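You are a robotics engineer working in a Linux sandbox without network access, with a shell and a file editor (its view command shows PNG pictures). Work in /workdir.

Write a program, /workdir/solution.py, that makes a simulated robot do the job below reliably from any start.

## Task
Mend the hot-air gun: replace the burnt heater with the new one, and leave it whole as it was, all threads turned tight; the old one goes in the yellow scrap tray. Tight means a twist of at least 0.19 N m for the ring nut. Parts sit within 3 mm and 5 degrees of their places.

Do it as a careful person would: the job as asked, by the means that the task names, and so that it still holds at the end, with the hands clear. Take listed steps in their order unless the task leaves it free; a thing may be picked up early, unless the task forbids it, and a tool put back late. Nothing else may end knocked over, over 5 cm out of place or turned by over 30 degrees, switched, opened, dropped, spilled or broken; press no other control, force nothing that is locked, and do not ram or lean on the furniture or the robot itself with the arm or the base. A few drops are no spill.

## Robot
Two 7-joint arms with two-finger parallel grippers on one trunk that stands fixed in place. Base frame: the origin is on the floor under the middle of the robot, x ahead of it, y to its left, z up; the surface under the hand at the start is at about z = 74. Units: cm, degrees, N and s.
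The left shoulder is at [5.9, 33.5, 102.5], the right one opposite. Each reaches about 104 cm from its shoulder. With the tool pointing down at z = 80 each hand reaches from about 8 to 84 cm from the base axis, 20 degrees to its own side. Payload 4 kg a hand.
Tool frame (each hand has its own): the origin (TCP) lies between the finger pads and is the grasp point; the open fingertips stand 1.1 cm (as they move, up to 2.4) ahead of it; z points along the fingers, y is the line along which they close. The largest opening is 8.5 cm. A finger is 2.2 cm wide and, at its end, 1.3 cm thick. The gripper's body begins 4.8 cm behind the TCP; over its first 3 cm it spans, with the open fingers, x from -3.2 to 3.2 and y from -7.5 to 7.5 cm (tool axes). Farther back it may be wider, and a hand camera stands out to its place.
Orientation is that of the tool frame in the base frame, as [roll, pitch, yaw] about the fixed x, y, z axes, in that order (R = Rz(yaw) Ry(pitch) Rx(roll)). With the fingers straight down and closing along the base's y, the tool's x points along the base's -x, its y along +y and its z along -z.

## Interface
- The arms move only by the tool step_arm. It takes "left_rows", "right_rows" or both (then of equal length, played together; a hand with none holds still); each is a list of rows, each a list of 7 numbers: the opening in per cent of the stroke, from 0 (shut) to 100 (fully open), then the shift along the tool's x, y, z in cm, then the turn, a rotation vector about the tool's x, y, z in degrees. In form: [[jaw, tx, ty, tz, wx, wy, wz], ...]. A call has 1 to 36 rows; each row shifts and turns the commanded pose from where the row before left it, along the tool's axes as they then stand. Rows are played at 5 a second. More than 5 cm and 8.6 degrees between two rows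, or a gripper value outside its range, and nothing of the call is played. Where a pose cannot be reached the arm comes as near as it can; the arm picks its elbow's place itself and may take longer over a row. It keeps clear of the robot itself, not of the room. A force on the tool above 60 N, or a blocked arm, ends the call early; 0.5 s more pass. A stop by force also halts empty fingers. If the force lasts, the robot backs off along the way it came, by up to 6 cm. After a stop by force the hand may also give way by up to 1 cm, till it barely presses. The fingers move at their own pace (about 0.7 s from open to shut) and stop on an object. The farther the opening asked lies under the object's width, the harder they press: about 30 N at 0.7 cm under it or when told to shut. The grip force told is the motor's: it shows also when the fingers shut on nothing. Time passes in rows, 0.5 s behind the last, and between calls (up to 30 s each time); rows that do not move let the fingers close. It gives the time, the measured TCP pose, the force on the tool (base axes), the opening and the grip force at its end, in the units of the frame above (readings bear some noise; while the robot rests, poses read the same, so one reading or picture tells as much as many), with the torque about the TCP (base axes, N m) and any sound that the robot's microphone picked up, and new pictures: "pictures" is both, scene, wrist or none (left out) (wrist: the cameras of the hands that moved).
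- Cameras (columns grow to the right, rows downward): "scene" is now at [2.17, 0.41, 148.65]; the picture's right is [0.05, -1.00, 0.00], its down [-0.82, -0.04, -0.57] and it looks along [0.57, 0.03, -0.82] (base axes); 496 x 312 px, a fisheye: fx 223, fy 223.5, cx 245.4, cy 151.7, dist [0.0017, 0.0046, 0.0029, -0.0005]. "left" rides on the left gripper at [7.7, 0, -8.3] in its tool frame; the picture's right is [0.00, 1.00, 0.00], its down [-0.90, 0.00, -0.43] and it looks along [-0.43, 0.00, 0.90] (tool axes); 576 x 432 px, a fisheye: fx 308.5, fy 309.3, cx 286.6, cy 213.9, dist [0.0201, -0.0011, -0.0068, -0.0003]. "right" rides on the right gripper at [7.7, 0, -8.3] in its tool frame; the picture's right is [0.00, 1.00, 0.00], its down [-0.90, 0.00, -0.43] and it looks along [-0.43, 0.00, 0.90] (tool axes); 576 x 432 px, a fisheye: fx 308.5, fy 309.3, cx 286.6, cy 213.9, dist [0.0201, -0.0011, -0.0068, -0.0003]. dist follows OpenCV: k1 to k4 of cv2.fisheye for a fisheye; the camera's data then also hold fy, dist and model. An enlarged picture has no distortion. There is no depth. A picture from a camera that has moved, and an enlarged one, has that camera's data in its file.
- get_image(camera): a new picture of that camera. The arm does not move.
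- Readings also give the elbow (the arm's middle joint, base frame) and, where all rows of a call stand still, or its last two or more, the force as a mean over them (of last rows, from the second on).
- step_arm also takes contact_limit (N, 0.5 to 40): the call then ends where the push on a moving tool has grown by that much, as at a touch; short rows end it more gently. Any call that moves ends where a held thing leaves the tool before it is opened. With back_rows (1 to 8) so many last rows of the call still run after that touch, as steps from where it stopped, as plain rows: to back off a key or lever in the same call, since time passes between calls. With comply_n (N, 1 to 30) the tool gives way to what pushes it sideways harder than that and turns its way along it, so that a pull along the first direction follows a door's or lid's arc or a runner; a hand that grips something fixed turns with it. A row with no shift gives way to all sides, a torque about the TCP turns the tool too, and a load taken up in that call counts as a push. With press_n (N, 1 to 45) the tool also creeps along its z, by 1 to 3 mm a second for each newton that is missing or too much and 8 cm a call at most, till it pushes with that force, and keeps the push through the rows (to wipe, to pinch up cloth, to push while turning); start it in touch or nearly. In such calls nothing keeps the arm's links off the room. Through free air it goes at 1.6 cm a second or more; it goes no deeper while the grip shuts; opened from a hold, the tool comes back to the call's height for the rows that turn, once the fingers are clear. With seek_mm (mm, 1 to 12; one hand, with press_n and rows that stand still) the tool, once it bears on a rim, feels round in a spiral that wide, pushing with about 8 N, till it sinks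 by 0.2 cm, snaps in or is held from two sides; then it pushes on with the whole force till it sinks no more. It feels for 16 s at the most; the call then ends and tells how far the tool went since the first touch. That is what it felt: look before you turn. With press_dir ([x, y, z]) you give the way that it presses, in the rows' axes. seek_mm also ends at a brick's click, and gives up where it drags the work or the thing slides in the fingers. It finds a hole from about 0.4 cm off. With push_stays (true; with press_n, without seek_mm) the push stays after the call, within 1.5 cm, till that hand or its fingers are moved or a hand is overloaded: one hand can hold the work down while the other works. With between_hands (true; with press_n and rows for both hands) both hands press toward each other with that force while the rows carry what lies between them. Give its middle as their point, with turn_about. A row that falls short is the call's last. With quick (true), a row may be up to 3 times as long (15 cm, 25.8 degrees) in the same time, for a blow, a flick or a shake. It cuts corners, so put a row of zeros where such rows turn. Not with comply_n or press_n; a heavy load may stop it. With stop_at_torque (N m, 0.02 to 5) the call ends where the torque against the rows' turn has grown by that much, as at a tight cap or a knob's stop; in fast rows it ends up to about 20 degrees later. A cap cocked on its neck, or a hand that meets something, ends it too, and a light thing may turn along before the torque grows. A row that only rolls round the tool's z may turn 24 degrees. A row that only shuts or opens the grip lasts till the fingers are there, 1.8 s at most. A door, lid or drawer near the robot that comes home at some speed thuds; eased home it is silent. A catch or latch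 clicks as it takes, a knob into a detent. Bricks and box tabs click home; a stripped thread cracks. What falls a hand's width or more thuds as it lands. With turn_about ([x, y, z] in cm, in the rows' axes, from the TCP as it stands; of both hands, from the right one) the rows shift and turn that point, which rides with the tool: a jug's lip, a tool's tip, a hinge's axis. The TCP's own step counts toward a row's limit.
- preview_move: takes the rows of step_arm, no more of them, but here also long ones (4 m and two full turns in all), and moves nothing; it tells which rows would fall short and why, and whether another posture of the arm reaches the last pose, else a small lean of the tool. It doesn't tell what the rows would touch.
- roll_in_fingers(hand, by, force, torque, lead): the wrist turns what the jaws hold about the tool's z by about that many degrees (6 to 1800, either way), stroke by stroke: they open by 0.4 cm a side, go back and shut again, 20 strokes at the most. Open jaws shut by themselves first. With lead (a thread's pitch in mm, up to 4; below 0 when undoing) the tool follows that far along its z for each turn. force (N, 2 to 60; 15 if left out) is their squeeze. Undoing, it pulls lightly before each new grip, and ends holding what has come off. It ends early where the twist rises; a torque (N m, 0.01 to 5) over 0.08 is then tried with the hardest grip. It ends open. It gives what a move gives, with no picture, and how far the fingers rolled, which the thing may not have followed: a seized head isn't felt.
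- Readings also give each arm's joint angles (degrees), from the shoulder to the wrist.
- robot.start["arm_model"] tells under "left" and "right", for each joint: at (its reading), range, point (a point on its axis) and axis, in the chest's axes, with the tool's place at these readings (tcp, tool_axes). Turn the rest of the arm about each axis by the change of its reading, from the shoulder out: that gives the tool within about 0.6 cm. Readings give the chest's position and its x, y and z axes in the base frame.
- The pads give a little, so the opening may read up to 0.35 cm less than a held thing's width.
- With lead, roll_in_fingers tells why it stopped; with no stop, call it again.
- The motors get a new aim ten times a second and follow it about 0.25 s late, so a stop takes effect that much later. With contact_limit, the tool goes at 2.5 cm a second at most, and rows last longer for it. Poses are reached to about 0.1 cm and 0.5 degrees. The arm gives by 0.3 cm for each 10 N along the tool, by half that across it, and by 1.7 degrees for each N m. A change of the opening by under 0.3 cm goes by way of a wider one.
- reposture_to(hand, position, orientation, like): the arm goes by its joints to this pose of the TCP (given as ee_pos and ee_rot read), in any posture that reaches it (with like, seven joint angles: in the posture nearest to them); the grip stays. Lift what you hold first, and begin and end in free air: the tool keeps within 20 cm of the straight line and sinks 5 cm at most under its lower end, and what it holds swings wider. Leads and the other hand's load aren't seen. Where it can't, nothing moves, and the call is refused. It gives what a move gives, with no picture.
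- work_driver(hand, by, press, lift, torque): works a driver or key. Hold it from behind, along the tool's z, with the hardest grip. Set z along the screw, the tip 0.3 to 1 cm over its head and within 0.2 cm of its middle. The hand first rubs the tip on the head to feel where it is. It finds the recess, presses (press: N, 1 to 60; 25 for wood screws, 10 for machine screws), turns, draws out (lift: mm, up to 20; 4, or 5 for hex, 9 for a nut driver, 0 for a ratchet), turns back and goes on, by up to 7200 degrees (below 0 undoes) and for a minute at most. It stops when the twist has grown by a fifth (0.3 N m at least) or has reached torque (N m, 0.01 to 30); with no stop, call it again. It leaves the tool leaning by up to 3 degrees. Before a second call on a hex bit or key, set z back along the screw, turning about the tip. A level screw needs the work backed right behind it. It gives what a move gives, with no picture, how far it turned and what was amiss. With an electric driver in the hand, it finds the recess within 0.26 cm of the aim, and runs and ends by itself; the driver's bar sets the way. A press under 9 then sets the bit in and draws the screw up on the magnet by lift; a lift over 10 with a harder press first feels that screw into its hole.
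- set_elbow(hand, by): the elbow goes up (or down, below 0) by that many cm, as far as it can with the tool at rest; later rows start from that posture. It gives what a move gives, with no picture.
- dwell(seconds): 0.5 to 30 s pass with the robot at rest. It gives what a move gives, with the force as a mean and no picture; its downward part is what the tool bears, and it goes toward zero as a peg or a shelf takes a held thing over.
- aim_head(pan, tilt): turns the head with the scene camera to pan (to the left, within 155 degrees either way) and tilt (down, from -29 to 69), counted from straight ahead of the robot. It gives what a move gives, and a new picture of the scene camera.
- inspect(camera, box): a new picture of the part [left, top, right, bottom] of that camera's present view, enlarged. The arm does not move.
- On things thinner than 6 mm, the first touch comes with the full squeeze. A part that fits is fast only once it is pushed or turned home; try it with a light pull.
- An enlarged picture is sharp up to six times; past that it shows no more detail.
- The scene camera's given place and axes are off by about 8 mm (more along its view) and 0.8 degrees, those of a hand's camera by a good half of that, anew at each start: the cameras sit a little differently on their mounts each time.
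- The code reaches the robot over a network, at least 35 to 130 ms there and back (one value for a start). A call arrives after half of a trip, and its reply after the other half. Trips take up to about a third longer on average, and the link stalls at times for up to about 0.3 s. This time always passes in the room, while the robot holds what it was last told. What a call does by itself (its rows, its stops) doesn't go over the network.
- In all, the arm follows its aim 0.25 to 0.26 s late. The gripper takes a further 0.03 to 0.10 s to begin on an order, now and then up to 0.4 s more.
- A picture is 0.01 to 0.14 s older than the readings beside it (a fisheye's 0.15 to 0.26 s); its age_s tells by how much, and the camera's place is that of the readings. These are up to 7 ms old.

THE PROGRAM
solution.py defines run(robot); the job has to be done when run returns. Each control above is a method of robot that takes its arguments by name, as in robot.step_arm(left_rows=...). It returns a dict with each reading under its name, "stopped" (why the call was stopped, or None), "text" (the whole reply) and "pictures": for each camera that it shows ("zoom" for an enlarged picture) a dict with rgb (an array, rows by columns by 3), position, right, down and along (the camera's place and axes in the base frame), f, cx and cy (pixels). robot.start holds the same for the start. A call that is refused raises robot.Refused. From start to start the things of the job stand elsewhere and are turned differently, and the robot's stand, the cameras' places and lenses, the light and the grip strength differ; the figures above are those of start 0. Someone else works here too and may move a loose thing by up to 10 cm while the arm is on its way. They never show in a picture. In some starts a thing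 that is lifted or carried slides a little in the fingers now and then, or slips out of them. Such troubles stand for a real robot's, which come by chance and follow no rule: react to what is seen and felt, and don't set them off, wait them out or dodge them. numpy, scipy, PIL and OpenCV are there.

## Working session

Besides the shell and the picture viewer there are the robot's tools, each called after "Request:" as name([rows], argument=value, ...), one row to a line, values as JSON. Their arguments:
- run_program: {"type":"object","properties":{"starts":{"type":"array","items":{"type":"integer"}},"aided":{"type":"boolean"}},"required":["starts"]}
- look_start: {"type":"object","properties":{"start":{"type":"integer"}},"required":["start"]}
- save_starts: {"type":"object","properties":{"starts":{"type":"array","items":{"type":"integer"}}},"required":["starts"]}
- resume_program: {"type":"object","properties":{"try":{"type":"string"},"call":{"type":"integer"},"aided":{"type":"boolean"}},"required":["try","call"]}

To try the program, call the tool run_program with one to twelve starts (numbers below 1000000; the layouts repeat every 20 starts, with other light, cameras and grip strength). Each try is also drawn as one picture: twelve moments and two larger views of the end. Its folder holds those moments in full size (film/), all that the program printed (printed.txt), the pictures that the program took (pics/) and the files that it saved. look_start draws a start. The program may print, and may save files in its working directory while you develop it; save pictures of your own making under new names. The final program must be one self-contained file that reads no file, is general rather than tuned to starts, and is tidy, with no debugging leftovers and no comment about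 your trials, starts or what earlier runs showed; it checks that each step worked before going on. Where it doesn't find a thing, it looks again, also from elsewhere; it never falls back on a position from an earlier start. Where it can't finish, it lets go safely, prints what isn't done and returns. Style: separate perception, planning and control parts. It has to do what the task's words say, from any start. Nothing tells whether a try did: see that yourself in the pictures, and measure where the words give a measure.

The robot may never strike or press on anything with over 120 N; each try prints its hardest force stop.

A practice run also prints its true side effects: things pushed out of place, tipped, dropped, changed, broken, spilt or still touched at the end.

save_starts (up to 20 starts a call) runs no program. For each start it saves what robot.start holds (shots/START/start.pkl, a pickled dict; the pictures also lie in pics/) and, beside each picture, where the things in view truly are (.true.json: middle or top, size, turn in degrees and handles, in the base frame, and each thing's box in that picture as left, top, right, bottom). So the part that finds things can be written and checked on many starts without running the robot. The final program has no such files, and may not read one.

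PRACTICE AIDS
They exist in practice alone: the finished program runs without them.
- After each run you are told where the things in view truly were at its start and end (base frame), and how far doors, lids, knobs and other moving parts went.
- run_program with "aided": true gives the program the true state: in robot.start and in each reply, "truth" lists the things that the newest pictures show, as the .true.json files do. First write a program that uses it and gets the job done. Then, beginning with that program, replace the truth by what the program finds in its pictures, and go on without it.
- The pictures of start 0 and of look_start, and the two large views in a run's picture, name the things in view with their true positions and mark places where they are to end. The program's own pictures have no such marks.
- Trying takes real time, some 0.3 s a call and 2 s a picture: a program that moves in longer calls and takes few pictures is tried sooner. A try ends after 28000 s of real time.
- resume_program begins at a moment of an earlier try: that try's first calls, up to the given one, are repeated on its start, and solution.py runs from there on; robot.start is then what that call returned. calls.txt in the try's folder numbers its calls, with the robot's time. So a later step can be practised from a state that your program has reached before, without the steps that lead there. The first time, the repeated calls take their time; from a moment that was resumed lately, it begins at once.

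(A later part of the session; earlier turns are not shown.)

```bash
cd /workdir; ls; ls dev runs; cat dev/base.py dev/ctl.py
```

```text
dev
m.png
m2.png
pics
runs
shots
solution.py
start0
dev:
base.py
ctl.py
e1.py
e10.py
e2.py
e3.py
e4.py
e5.py
e6.py
e7.py
e8.py
e9.py
kin.py
mont.py
show.sh

runs:
002_start1
003_start0
004_start0
005_start0
006_start0
007_start0
008_start0
009_start0
010_start0
011_start0
012_start1
012_start3
012_start4
013_start0
013_start12
013_start14
013_start15
013_start18
013_start19
013_start2
013_start4
013_start5
013_start7
013_start8
013_start9
import numpy as np, cv2
from scipy.spatial.transform import Rotation as Rot

DOWN = np.diag([-1.0, 1.0, -1.0])
def Rz(a): return Rot.from_euler('z', a, degrees=True).as_matrix()
def Ry(a): return Rot.from_euler('y', a, degrees=True).as_matrix()
def Rx(a): return Rot.from_euler('x', a, degrees=True).as_matrix()

class Arm:
    def __init__(s, robot, hand):
        s.robot, s.hand = robot, hand
        s.read(robot.start); s.jaw = 100.0
    def read(s, r):
        h = s.hand
        s.r = r
        if h + '_ee_pos' not in r: return r
        s.p = np.array(r[h + '_ee_pos'], float)
        s.R = Rot.from_euler('xyz', r[h + '_ee_rot'], degrees=True).as_matrix()
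        s.F = np.array(r[h + '_force']); s.T = np.array(r[h + '_torque'])
        s.open = r[h + '_opening']; s.grip = r[h + '_finger_force']; s.q = r[h + '_joint angles']
        return r
    def log(s, tag=''):
        r = s.r; h = s.hand
        print(f"[{r.get('t')}] {tag} {h} p={r[h+'_ee_pos']} rot={r[h+'_ee_rot']} F={r[h+'_force']} T={r[h+'_torque']} open={s.open} grip={s.grip} q={[int(v) for v in s.q]} stop={r['stopped']}")
        extra = [l for l in r['text'].split('\n') if not l.startswith(('t:', 'left_', 'right_', 'chest', 'head pan', 'truth', 'left joints allow', 'right joints allow'))]
        if extra: print('      ', extra)
    def rows(s, rows, pictures='none', **kw):
        rows = [[float(v) for v in r] for r in rows]
        return s.read(s.robot.step_arm(**{s.hand + '_rows': rows}, pictures=pictures, **kw))
    def plan(s, p, R, step=3.0, turn=8.0):
        p = np.array(p, float)
        d = p - s.p
        w = Rot.from_matrix(s.R.T @ R).as_rotvec()
        n = int(max(1, np.ceil(np.linalg.norm(d) / step), np.ceil(np.degrees(np.linalg.norm(w)) / turn)))
        rows = []; Rc = s.R.copy()
        for i in range(n):
            rows.append([s.jaw, *(Rc.T @ d / n), *np.degrees(w / n)])
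            Rc = Rc @ Rot.from_rotvec(w / n).as_matrix()
        return rows
    def go(s, p, R=None, step=3.0, turn=8.0, jaw=None, pictures='none', **kw):
        if jaw is not None: s.jaw = jaw
        if R is None: R = s.R
        rows = s.plan(p, R, step, turn)
        while rows:
            r = s.rows(rows[:36], pictures=pictures if len(rows) <= 36 else 'none', **kw); rows = rows[36:]
            if r['stopped']: break
        return r
    def set_jaw(s, cm, n=1, **kw):
        s.jaw = float(np.clip(cm / 8.5 * 100, 0, 100))
        return s.rows([[s.jaw, 0, 0, 0, 0, 0, 0]] * n, **kw)

CAM_P = np.array([7.7, 0, -8.3]); CAM_R = np.array([[0, 1, 0], [-0.9027, 0, -0.4303], [-0.4303, 0, 0.9027]]).T
def truth(r, name):
    for t in r.get('truth', []):
        if t['name'] == name: return t
def project(pic, P):
    P = np.atleast_2d(P) - pic['position']
    x, y, z = P @ pic['right'], P @ pic['down'], P @ pic['along']
    if pic.get('model') == 'fisheye':
        r = np.hypot(x, y) + 1e-12; th = np.arctan2(r, z); k = pic['dist']
        td = th * (1 + k[0]*th**2 + k[1]*th**4 + k[2]*th**6 + k[3]*th**8)
        return np.stack([pic['f']*td*x/r + pic['cx'], pic['fy']*td*y/r + pic['cy']], -1)
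    return np.stack([pic['f']*x/z + pic['cx'], pic['f']*y/z + pic['cy']], -1)
def zoom_at(robot, cam, P, half):
    pic = robot.get_image(camera=cam)['pictures'][cam]
    u, v = project(pic, P)[0]
    return robot.inspect(camera=cam, box=[int(u-half), int(v-half), int(u+half), int(v+half)])
def side(az, tilt): return Rz(az) @ Ry(90 - tilt) @ DOWN
def eul(R): return [float(v) for v in Rot.from_matrix(R).as_euler('xyz', degrees=True)]
def swing(L, deg, dz=0.0, step=6.0, **kw):
    n = int(np.ceil(abs(deg) / step)); up = L.R.T @ np.array([0, 0, 1.0])
    return L.rows([[L.jaw, *(up * dz / n), *(up * deg / n)]] * n, **kw)
def mean_ft(L, s=0.6):
    L.read(L.robot.dwell(seconds=s)); return L.F, L.T

def tr(r, *names):
    for t in r.get('truth', []):
        if 'size' in t and 'yaw' in t and 'centre' in t and (not names or any(n in t['name'] for n in names)) and 'leaflet' not in t['name'] and 'board' not in t['name']:
            print('      T', t['name'], t['centre'], t['size'], 'yaw', t['yaw'], 'tilt', t['tilt'], t['foot_top_z'])
def repost(L, p, R, like):
    return L.read(L.robot.reposture_to(hand=L.hand, position=[float(v) for v in p], orientation=eul(R), like=[float(v) for v in like]))
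Z = np.array([0, 0, 1.0])
class Arm2(Arm):
    """tracks the commanded pose"""
    def __init__(s, robot, hand, jaw=100.):
        super().__init__(robot, hand); s.jaw = jaw
        s.ap, s.aR, s.n = s.p.copy(), s.R.copy(), 1
    def rows(s, rows, pictures='none', **kw):
        r = super().rows(rows, pictures, **kw)
        moved = False; turned = False
        for row in rows:
            s.ap = s.ap + s.aR @ np.array(row[1:4]); s.aR = s.aR @ Rot.from_rotvec(row[4:7], degrees=True).as_matrix()
            moved |= bool(np.any(np.abs(row[1:]) > 1e-6)); turned |= bool(np.any(np.abs(row[4:]) > 1e-6))
        if r['stopped'] or 'press_n' in kw or 'comply_n' in kw or np.linalg.norm(s.ap - s.p) > 0.6:
            s.ap, s.aR, s.n = s.p.copy(), s.R.copy(), 1
        elif moved:
            s.n = min(s.n + 1, 8); s.ap += (s.p - s.ap) / s.n
            if turned: s.aR = s.aR @ Rot.from_rotvec(Rot.from_matrix(s.aR.T @ s.R).as_rotvec() / s.n).as_matrix()
        return r
    def plan(s, p, R, step=3.0, turn=8.0):
        keep = s.p, s.R; s.p, s.R = s.ap, s.aR
        rows = super().plan(p, R, step, turn); s.p, s.R = keep
        if np.abs(np.array(rows)[:, 4:]).sum() < 0.3:
            rows = [r[:4] + [0, 0, 0] for r in rows]
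        return rows
    def go(s, p, R=None, **kw):
        return super().go(p, s.aR if R is None else R, **kw)
def inhand(L, name):
    t = truth(L.r, name)
    if t: print('      inhand', name, np.round(L.R.T @ (np.array(t['centre']) - L.p), 2), 'tilt', t['tilt'], 'yaw', t['yaw'], t['centre'])
    else: print('      inhand', name, 'unseen')
def J(cm): return cm / 8.5 * 100
def still(j): return [[j, 0, 0, 0, 0, 0, 0]]
def cam_now(L, robot):
    p0 = robot.start['pictures'][L.hand]
    R0 = Rot.from_euler('xyz', robot.start[L.hand + '_ee_rot'], degrees=True).as_matrix(); t0 = np.array(robot.start[L.hand + '_ee_pos'])
    M = L.R @ R0.T
    c = {k: p0[k] for k in ('f', 'fy', 'cx', 'cy', 'dist', 'model')}
    c['position'] = L.p + M @ (p0['position'] - t0)
    for k in ('right', 'down', 'along'): c[k] = M @ p0[k]
    return c
def zoom_pts(L, robot, P, pad):
    c = cam_now(L, robot); P = np.atleast_2d(P)
    uv = project(c, P); r = pad * c['f'] / np.linalg.norm(P - c['position'], axis=1)[:, None]
    lo, hi = (uv - r).min(0), (uv + r).max(0); m = (lo + hi) / 2; h = max((hi - lo).max() / 2, 48)
    box = np.clip([m[0] - h, m[1] - h, m[0] + h, m[1] + h], 0, [576, 432, 576, 432])
    return robot.inspect(camera=L.hand, box=[int(v) for v in box])
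```

```bash
cd /workdir; cat dev/e9.py; cat dev/e10.py; cat dev/kin.py; cat dev/mont.py
```

```text
import time
def srows(L, deg, dz, jaw):
    n = int(np.ceil(abs(deg) / 8.5)); up = L.aR.T @ Z
    return [[jaw, *(up * dz / n), *(up * deg / n)]] * n
def J(cm): return cm / 8.5 * 100
def still(j): return [[j, 0, 0, 0, 0, 0, 0]]
def run(robot):
    np.set_printoptions(precision=2, suppress=True)
    L = Arm2(robot, 'left'); t0 = time.time()
    G = np.array(truth(robot.start, 'ring nut')['centre']) * [1, 1, 0]; H = np.array(truth(robot.start, 'new heater')['centre']) * [1, 1, 0]
    tray = truth(robot.start, 'scrap yellow')
    lo, hi, tilt = (52, 103, 20) if G[0] < 60 else (65, 116, 20)
    L.go(G + [-3, 20, 108], side(90, 70)); L.log()
    R = side(hi, tilt)
    L.go(G + 88.9 * Z - 9 * R[:, 2], R, jaw=J(5.6)); L.go(G + 88.9 * Z, R, step=2); L.log('at nut')
    for k in range(23):
        L.rows(still(J(5.6)) + srows(L, lo - hi, 0, J(5.6)) + still(J(3.5)) + srows(L, hi - lo, 0.028, J(3.5))); 
        if k % 4 == 0: L.log('un')
    L.set_jaw(5.6, pictures='wrist'); tr(L.r, 'nut', 'handle', 'barrel'); print('real', time.time() - t0)
    R = side(85, tilt)
    parks = (('steel barrel', G + [9.5, 7, 0], 93.2, 13.7, 1.9, 101.6), ('mica hood', G + [8, 16.5, 0], 93.0, 13.7, 1.4, 100.2))
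    for name, P, zg, dz, w, zl in parks:
        L.go(G + zg * Z, R, step=2); L.set_jaw(w); L.log('grip')
        L.go(G + zl * Z, step=1.5, pictures='wrist'); L.log('lifted'); inhand(L, name)
        L.go(P + zl * Z); L.go(P + (zg - dz + 1.5) * Z, pictures='wrist'); L.log('carried'); inhand(L, name)
        L.go(P + (zg - dz - 1) * Z, step=0.5, contact_limit=3); L.log('down')
        L.set_jaw(5.2); L.go(L.ap - 5 * R[:, 2]); L.go(L.ap * [1, 1, 0] + 95 * Z); L.go(G + 93 * Z - 7 * R[:, 2])
    L.go(G + 92.8 * Z, step=2); L.set_jaw(0.9); L.log('grip')
    L.go(G + 97 * Z, step=1.5, pictures='wrist'); inhand(L, 'burnt heater')
    T = np.array(tray['top']) * [1, 1, 0]; az = (tray['yaw'] - 20) % 180 + 20; Rt = side(az, 90 + tilt)
    top = -np.array([np.cos(np.radians(az)), np.sin(np.radians(az)), 0])
    L.go(T + 2.1 * top + 102 * Z, Rt); L.log('over tray')
    L.go(T + 2.1 * top + 79 * Z, Rt, pictures='wrist'); L.log('low'); inhand(L, 'burnt heater')
    L.go(T + 2.1 * top + 76 * Z, Rt, step=0.5, contact_limit=3); L.log('touch')
    L.go(L.ap + 0.2 * Z); L.set_jaw(2.8); L.go(L.ap + 22 * Z, pictures='wrist'); tr(L.r, 'heater', 'tray')
    L.go(H + 96 * Z - 7 * R[:, 2], R, jaw=60); L.log()
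    L.go(H + 81.3 * Z - 7 * R[:, 2], R); L.log()
    L.go(H + 81.3 * Z, R, step=2); L.log('at'); L.set_jaw(0.8); L.log('grip')
    L.go(H + 85 * Z, step=1.5); L.go(H + 95.6 * Z); L.go(G + 95.6 * Z, pictures='wrist'); L.log('over'); inhand(L, 'new heater')
    L.go(G + 92 * Z, step=0.4, contact_limit=3, pictures='wrist'); L.log('in'); inhand(L, 'new heater')
    L.set_jaw(5.2); L.go(L.ap - 6 * R[:, 2], pictures='wrist'); tr(L.r, 'heater', 'handle')
    for name, P, zg, dz, w, zl in parks[::-1]:
        L.go(P + 95 * Z - 5 * R[:, 2], pictures='wrist'); P = np.array(truth(L.r, name)['centre']) * [1, 1, 0]
        L.go(P + (zg - dz) * Z - 5 * R[:, 2]); L.go(P + (zg - dz) * Z, step=2); L.set_jaw(w); L.log('grip')
        L.go(P + zl * Z); L.go(G + zl * Z, pictures='wrist'); L.log('over'); inhand(L, name)
        L.go(G + (zg - 0.8) * Z, step=0.5, contact_limit=3, pictures='wrist'); L.log('in'); inhand(L, name)
        L.set_jaw(5.6); L.go(L.ap - 6 * R[:, 2], pictures='wrist'); tr(L.r, 'hood', 'barrel', 'nut', 'ring', 'handle')
    print('real', time.time() - t0)
    R = side(lo, tilt); L.go(G + 89.5 * Z, R, step=2)
    for k in range(30):
        L.rows(still(J(5.6)) + srows(L, hi - lo, 0, J(5.6)) + still(J(3.5)))
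        L.jaw = J(3.5); L.rows(srows(L, lo - hi, -0.028, J(3.5)), stop_at_torque=0.15); L.log('tight %d' % k)
        if L.r['stopped']: break
    L.read(robot.get_image(camera='left')); tr(L.r, 'hood', 'barrel', 'nut', 'ring', 'handle')
    print('real', time.time() - t0)
import time
def run(robot):
    L = Arm2(robot, 'left'); Rr = Arm2(robot, 'right'); t0 = time.time()
    G = np.array(truth(robot.start, 'ring nut')['centre']) * [1, 1, 0]; H = np.array(truth(robot.start, 'new heater')['centre']) * [1, 1, 0]
    Rr.go([32, -28, 123], DOWN); Rr.log('park'); print(Rr.r['right_elbow'])
    robot.aim_head(pan=0, tilt=55)
    robot.inspect(camera='scene', box=[160, 70, 330, 240])
    for k, (d, az, tilt) in enumerate((((-4, 3, 108), 15, 90), ((-2, 7, 108), 90, 90), ((-1, 5, 108), 180, 90), ((-3, 14, 100), 90, 45), ((0, 10, 95), 90, 20))):
        if k == 3: L.go(G + [-3, 10, 106], side(100, 80))
        L.rows(L.plan(G + d, side(az, tilt)) + still(100) * 2, pictures='wrist' if k in (0, 2) else 'none'); L.log('view'); print(L.r['left_elbow'])
        zoom_pts(L, robot, [G + 98.8 * Z, G + 88 * Z], 3)
        if k < 4: zoom_pts(L, robot, [H + 83.1 * Z, H + 77 * Z], 2.5)
    print('real', time.time() - t0)
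import numpy as np, pickle, sys
sys.path.insert(0,'/workdir/dev')
from base import *
from scipy.optimize import least_squares
st=pickle.load(open('/workdir/shots/0/start.pkl','rb'))
def fk(m,q,chest=np.array([0,0,102.48])):
    R=np.eye(3); t=np.zeros(3); pts=[]
    for a,p,q0,qi in zip(m['axis'],m['point'],m['at'],q):
        p=np.array(p); pts.append(R@p+t+chest)
        Ri=Rot.from_rotvec(np.array(a)*np.radians(qi-q0)).as_matrix()
        t=R@(p-Ri@p)+t; R=R@Ri
    return R@np.array(m['tcp'])+t+chest, R@np.array(m['tool_axes']).T, pts
def ik(m,p,R,q0,w=0.002):
    lo,hi=np.array(m['range']).T
    def res(q):
        P,Q,_=fk(m,q)
        return np.r_[P-p, 20*Rot.from_matrix(Q@R.T).as_rotvec(), w*(q-q0), w*3*q[2]]
    s=least_squares(res,np.clip(q0,lo+1,hi-1),bounds=(lo,hi))
    return s.x, np.linalg.norm(s.fun[:6])
if __name__=='__main__':
    np.set_printoptions(precision=0,suppress=True)
    m=st['arm_model']['left']
    print(fk(m,[-26.4, 54.5, -37.7, 100.7, -54.8, 48.9, 135.4]))
    for G in ([48.3,2.5,89],[53.3,-2.5,89],[63.3,-7.5,89],[40.3,14.5,81]):
      for tilt in (22,):
        print(G,tilt)
        q=np.array([35,45,0,120,0,-60,0.])
        for az in range(60,211,15):
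            q,e=ik(m,np.array(G),side(az,tilt),np.array([35,45,0,120,(140-az),-60,0.]))
            print(az,q,round(e,2),fk(m,q)[2][3],fk(m,q)[2][5])
import sys, cv2, numpy as np, os
def mont(files, out, cols=2, size=None):
    ims=[cv2.imread(f) for f in files]
    if size: ims=[cv2.resize(i,(size,int(i.shape[0]*size/i.shape[1])),interpolation=cv2.INTER_AREA) for i in ims]
    h=max(i.shape[0] for i in ims); w=max(i.shape[1] for i in ims)
    rows=(len(ims)+cols-1)//cols
    M=np.zeros((rows*h,cols*w,3),np.uint8)
    for k,i in enumerate(ims):
        i=i.copy(); cv2.putText(i,os.path.basename(files[k])[:-4],(4,14),0,0.45,(0,255,0),1)
        M[k//cols*h:k//cols*h+i.shape[0],k%cols*w:k%cols*w+i.shape[1]]=i
    cv2.imwrite(out,M)
if __name__=='__main__':
    cols=int(sys.argv[1]); size=int(sys.argv[2]) or None
    mont(sys.argv[3:],'/workdir/m.png',cols,size)
```

View /workdir/m.png

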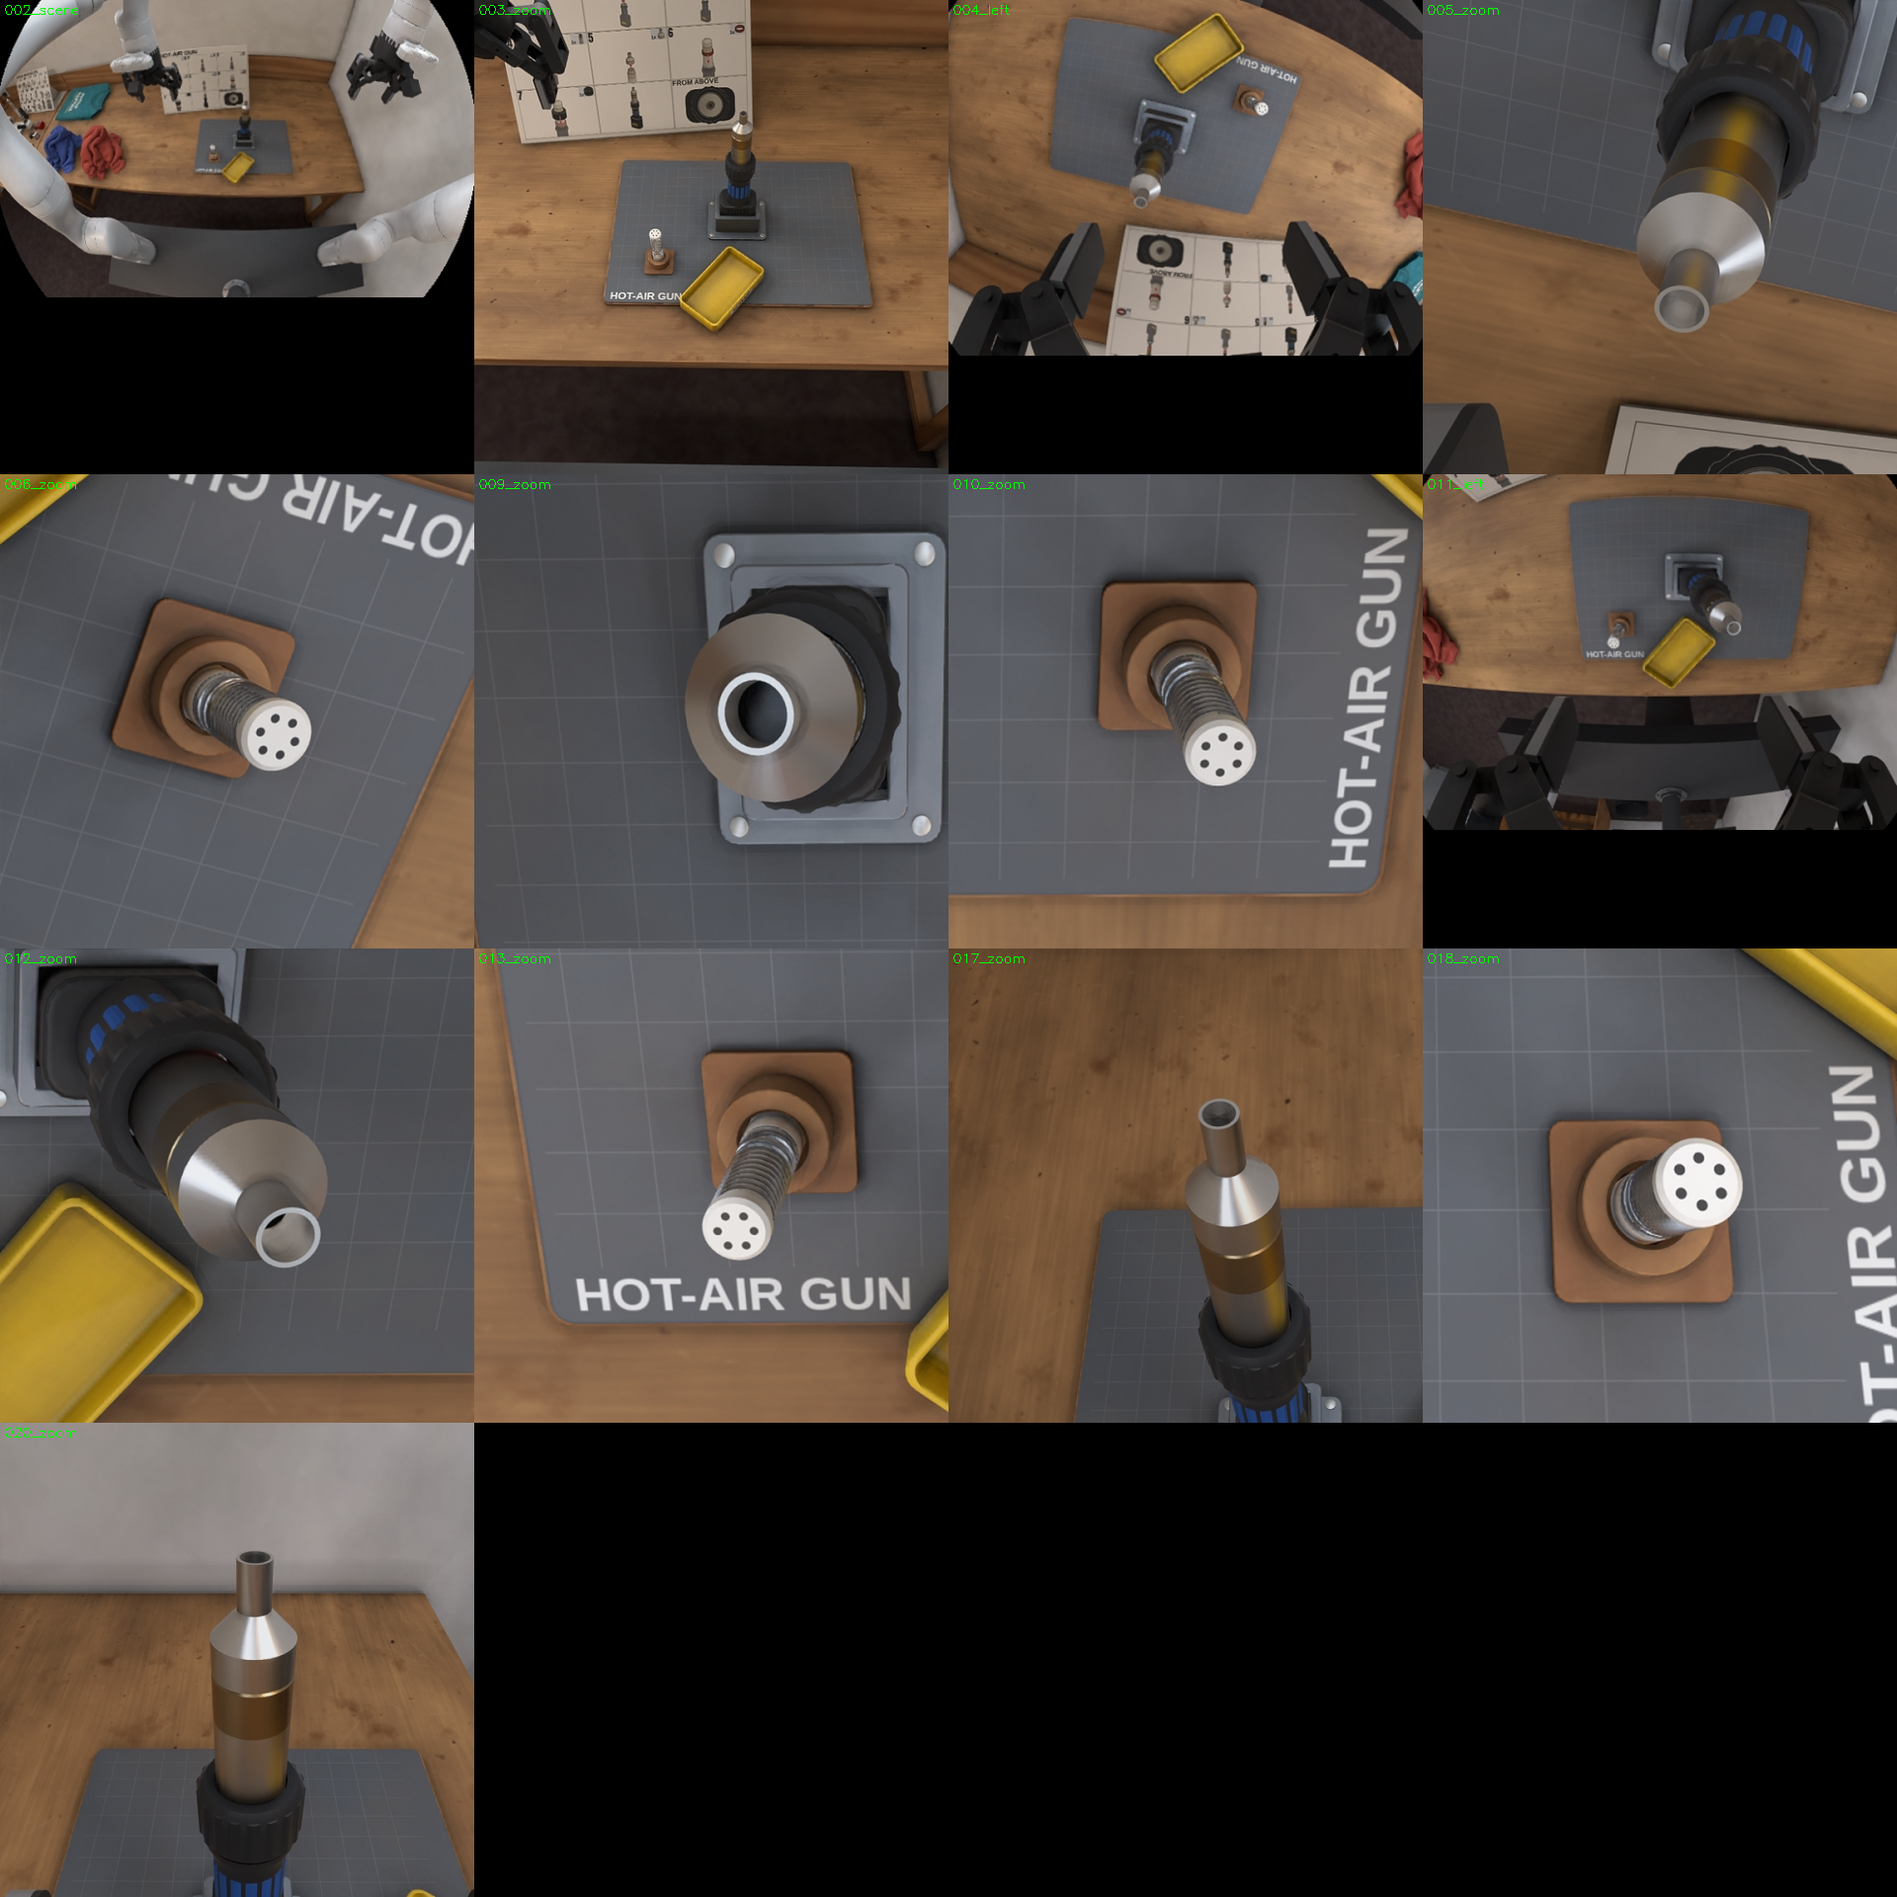

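```bash
cd /workdir; ls runs/013_start0 runs/013_start0/pics; cat runs/013_start0/pics/005_zoom.json; echo; cat shots/0/pics/000_scene.true.json | python3 -c "
import json,sys
d=json.load(sys.stdin)
for t in (d if isinstance(d,list) else d.get('things',d)): print(t)"; ls runs/003_start0/pics runs/004_start0/pics runs/002_start1/pics
```

```text
runs/013_start0:
calls.txt
film
film.png
pics
printed.txt
solution.py

runs/013_start0/pics:
000_left.json
000_left.png
000_right.json
000_right.png
000_scene.json
000_scene.png
002_scene.json
002_scene.png
003_zoom.json
003_zoom.png
004_left.json
004_left.png
005_zoom.json
005_zoom.png
006_zoom.json
006_zoom.png
009_zoom.json
009_zoom.png
010_zoom.json
010_zoom.png
011_left.json
011_left.png
012_zoom.json
012_zoom.png
013_zoom.json
013_zoom.png
017_zoom.json
017_zoom.png
018_zoom.json
018_zoom.png
020_zoom.json
020_zoom.png
{"position": [41.99, -1.45, 116.36], "right": [-0.2596, 0.9658, -0.0015], "down": [0.872, 0.235, 0.4293], "along": [0.4149, 0.1101, -0.9031], "f": 1257.8, "cx": 536.4, "cy": 246.8, "age_s": 0.244}
{'name': 'new heater', 'centre': [45.3, 9.5, 79.2], 'size': [1.7, 1.7, 7.8], 'yaw': -90.0, 'tilt': 0, 'foot_top_z': [75.3, 83.1], 'box': [227, 150, 233, 163]}
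{'name': 'steel barrel', 'centre': [53.3, -2.5, 92.4], 'size': [3.2, 3.2, 7.7], 'yaw': -90.0, 'tilt': 0, 'foot_top_z': [88.6, 96.3], 'box': [261, 116, 270, 127]}
{'name': 'air nozzle', 'centre': [53.3, -2.5, 97.0], 'size': [2.7, 2.7, 3.6], 'yaw': -90.0, 'tilt': 0, 'foot_top_z': [95.2, 98.8], 'box': [262, 106, 271, 117]}
{'name': 'ring nut', 'centre': [53.3, -2.5, 89.0], 'size': [4.3, 4.3, 2.7], 'yaw': -90.0, 'tilt': 0, 'foot_top_z': [87.6, 90.3], 'box': [258, 121, 271, 134]}
{'name': 'scrap yellow', 'top': [40.4, -0.2, 75.3], 'size': [11.4, 6.4], 'yaw': -38.0}
{'name': 'hot-air gun handle', 'centre': [53.3, -2.5, 82.0], 'size': [5.6, 3.9, 13.2], 'yaw': -90.0, 'tilt': 0, 'foot_top_z': [75.4, 88.6], 'box': [256, 131, 271, 148]}
{'name': 'yellow scrap tray', 'centre': [40.4, -0.2, 76.1], 'size': [12.0, 7.0, 2.4], 'yaw': -38.0, 'tilt': 0, 'foot_top_z': [74.9, 77.3], 'box': [239, 159, 272, 192]}
runs/002_start1/pics:
000_left.json
000_left.png
000_right.json
000_right.png
000_scene.json
000_scene.png

runs/003_start0/pics:
000_left.json
000_left.png
000_right.json
000_right.png
000_scene.json
000_scene.png
001_zoom.json
001_zoom.png
002_zoom.json
002_zoom.png
003_zoom.json
003_zoom.png
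004_zoom.json
004_zoom.png
005_zoom.json
005_zoom.png
006_zoom.json
006_zoom.png

runs/004_start0/pics:
000_left.json
000_left.png
000_right.json
000_right.png
000_scene.json
000_scene.png
001_left.json
001_left.png
001_scene.json
001_scene.png
002_left.json
002_left.png
002_scene.json
002_scene.png
003_zoom.json
003_zoom.png
004_zoom.json
004_zoom.png
005_zoom.json
005_zoom.png
006_zoom.json
006_zoom.png
007_right.json
007_right.png
007_scene.json
007_scene.png
```

```bash
cd /workdir; python3 dev/mont.py 3 560 runs/003_start0/pics/00[1-6]_zoom.png
```

```text
(no output)
```

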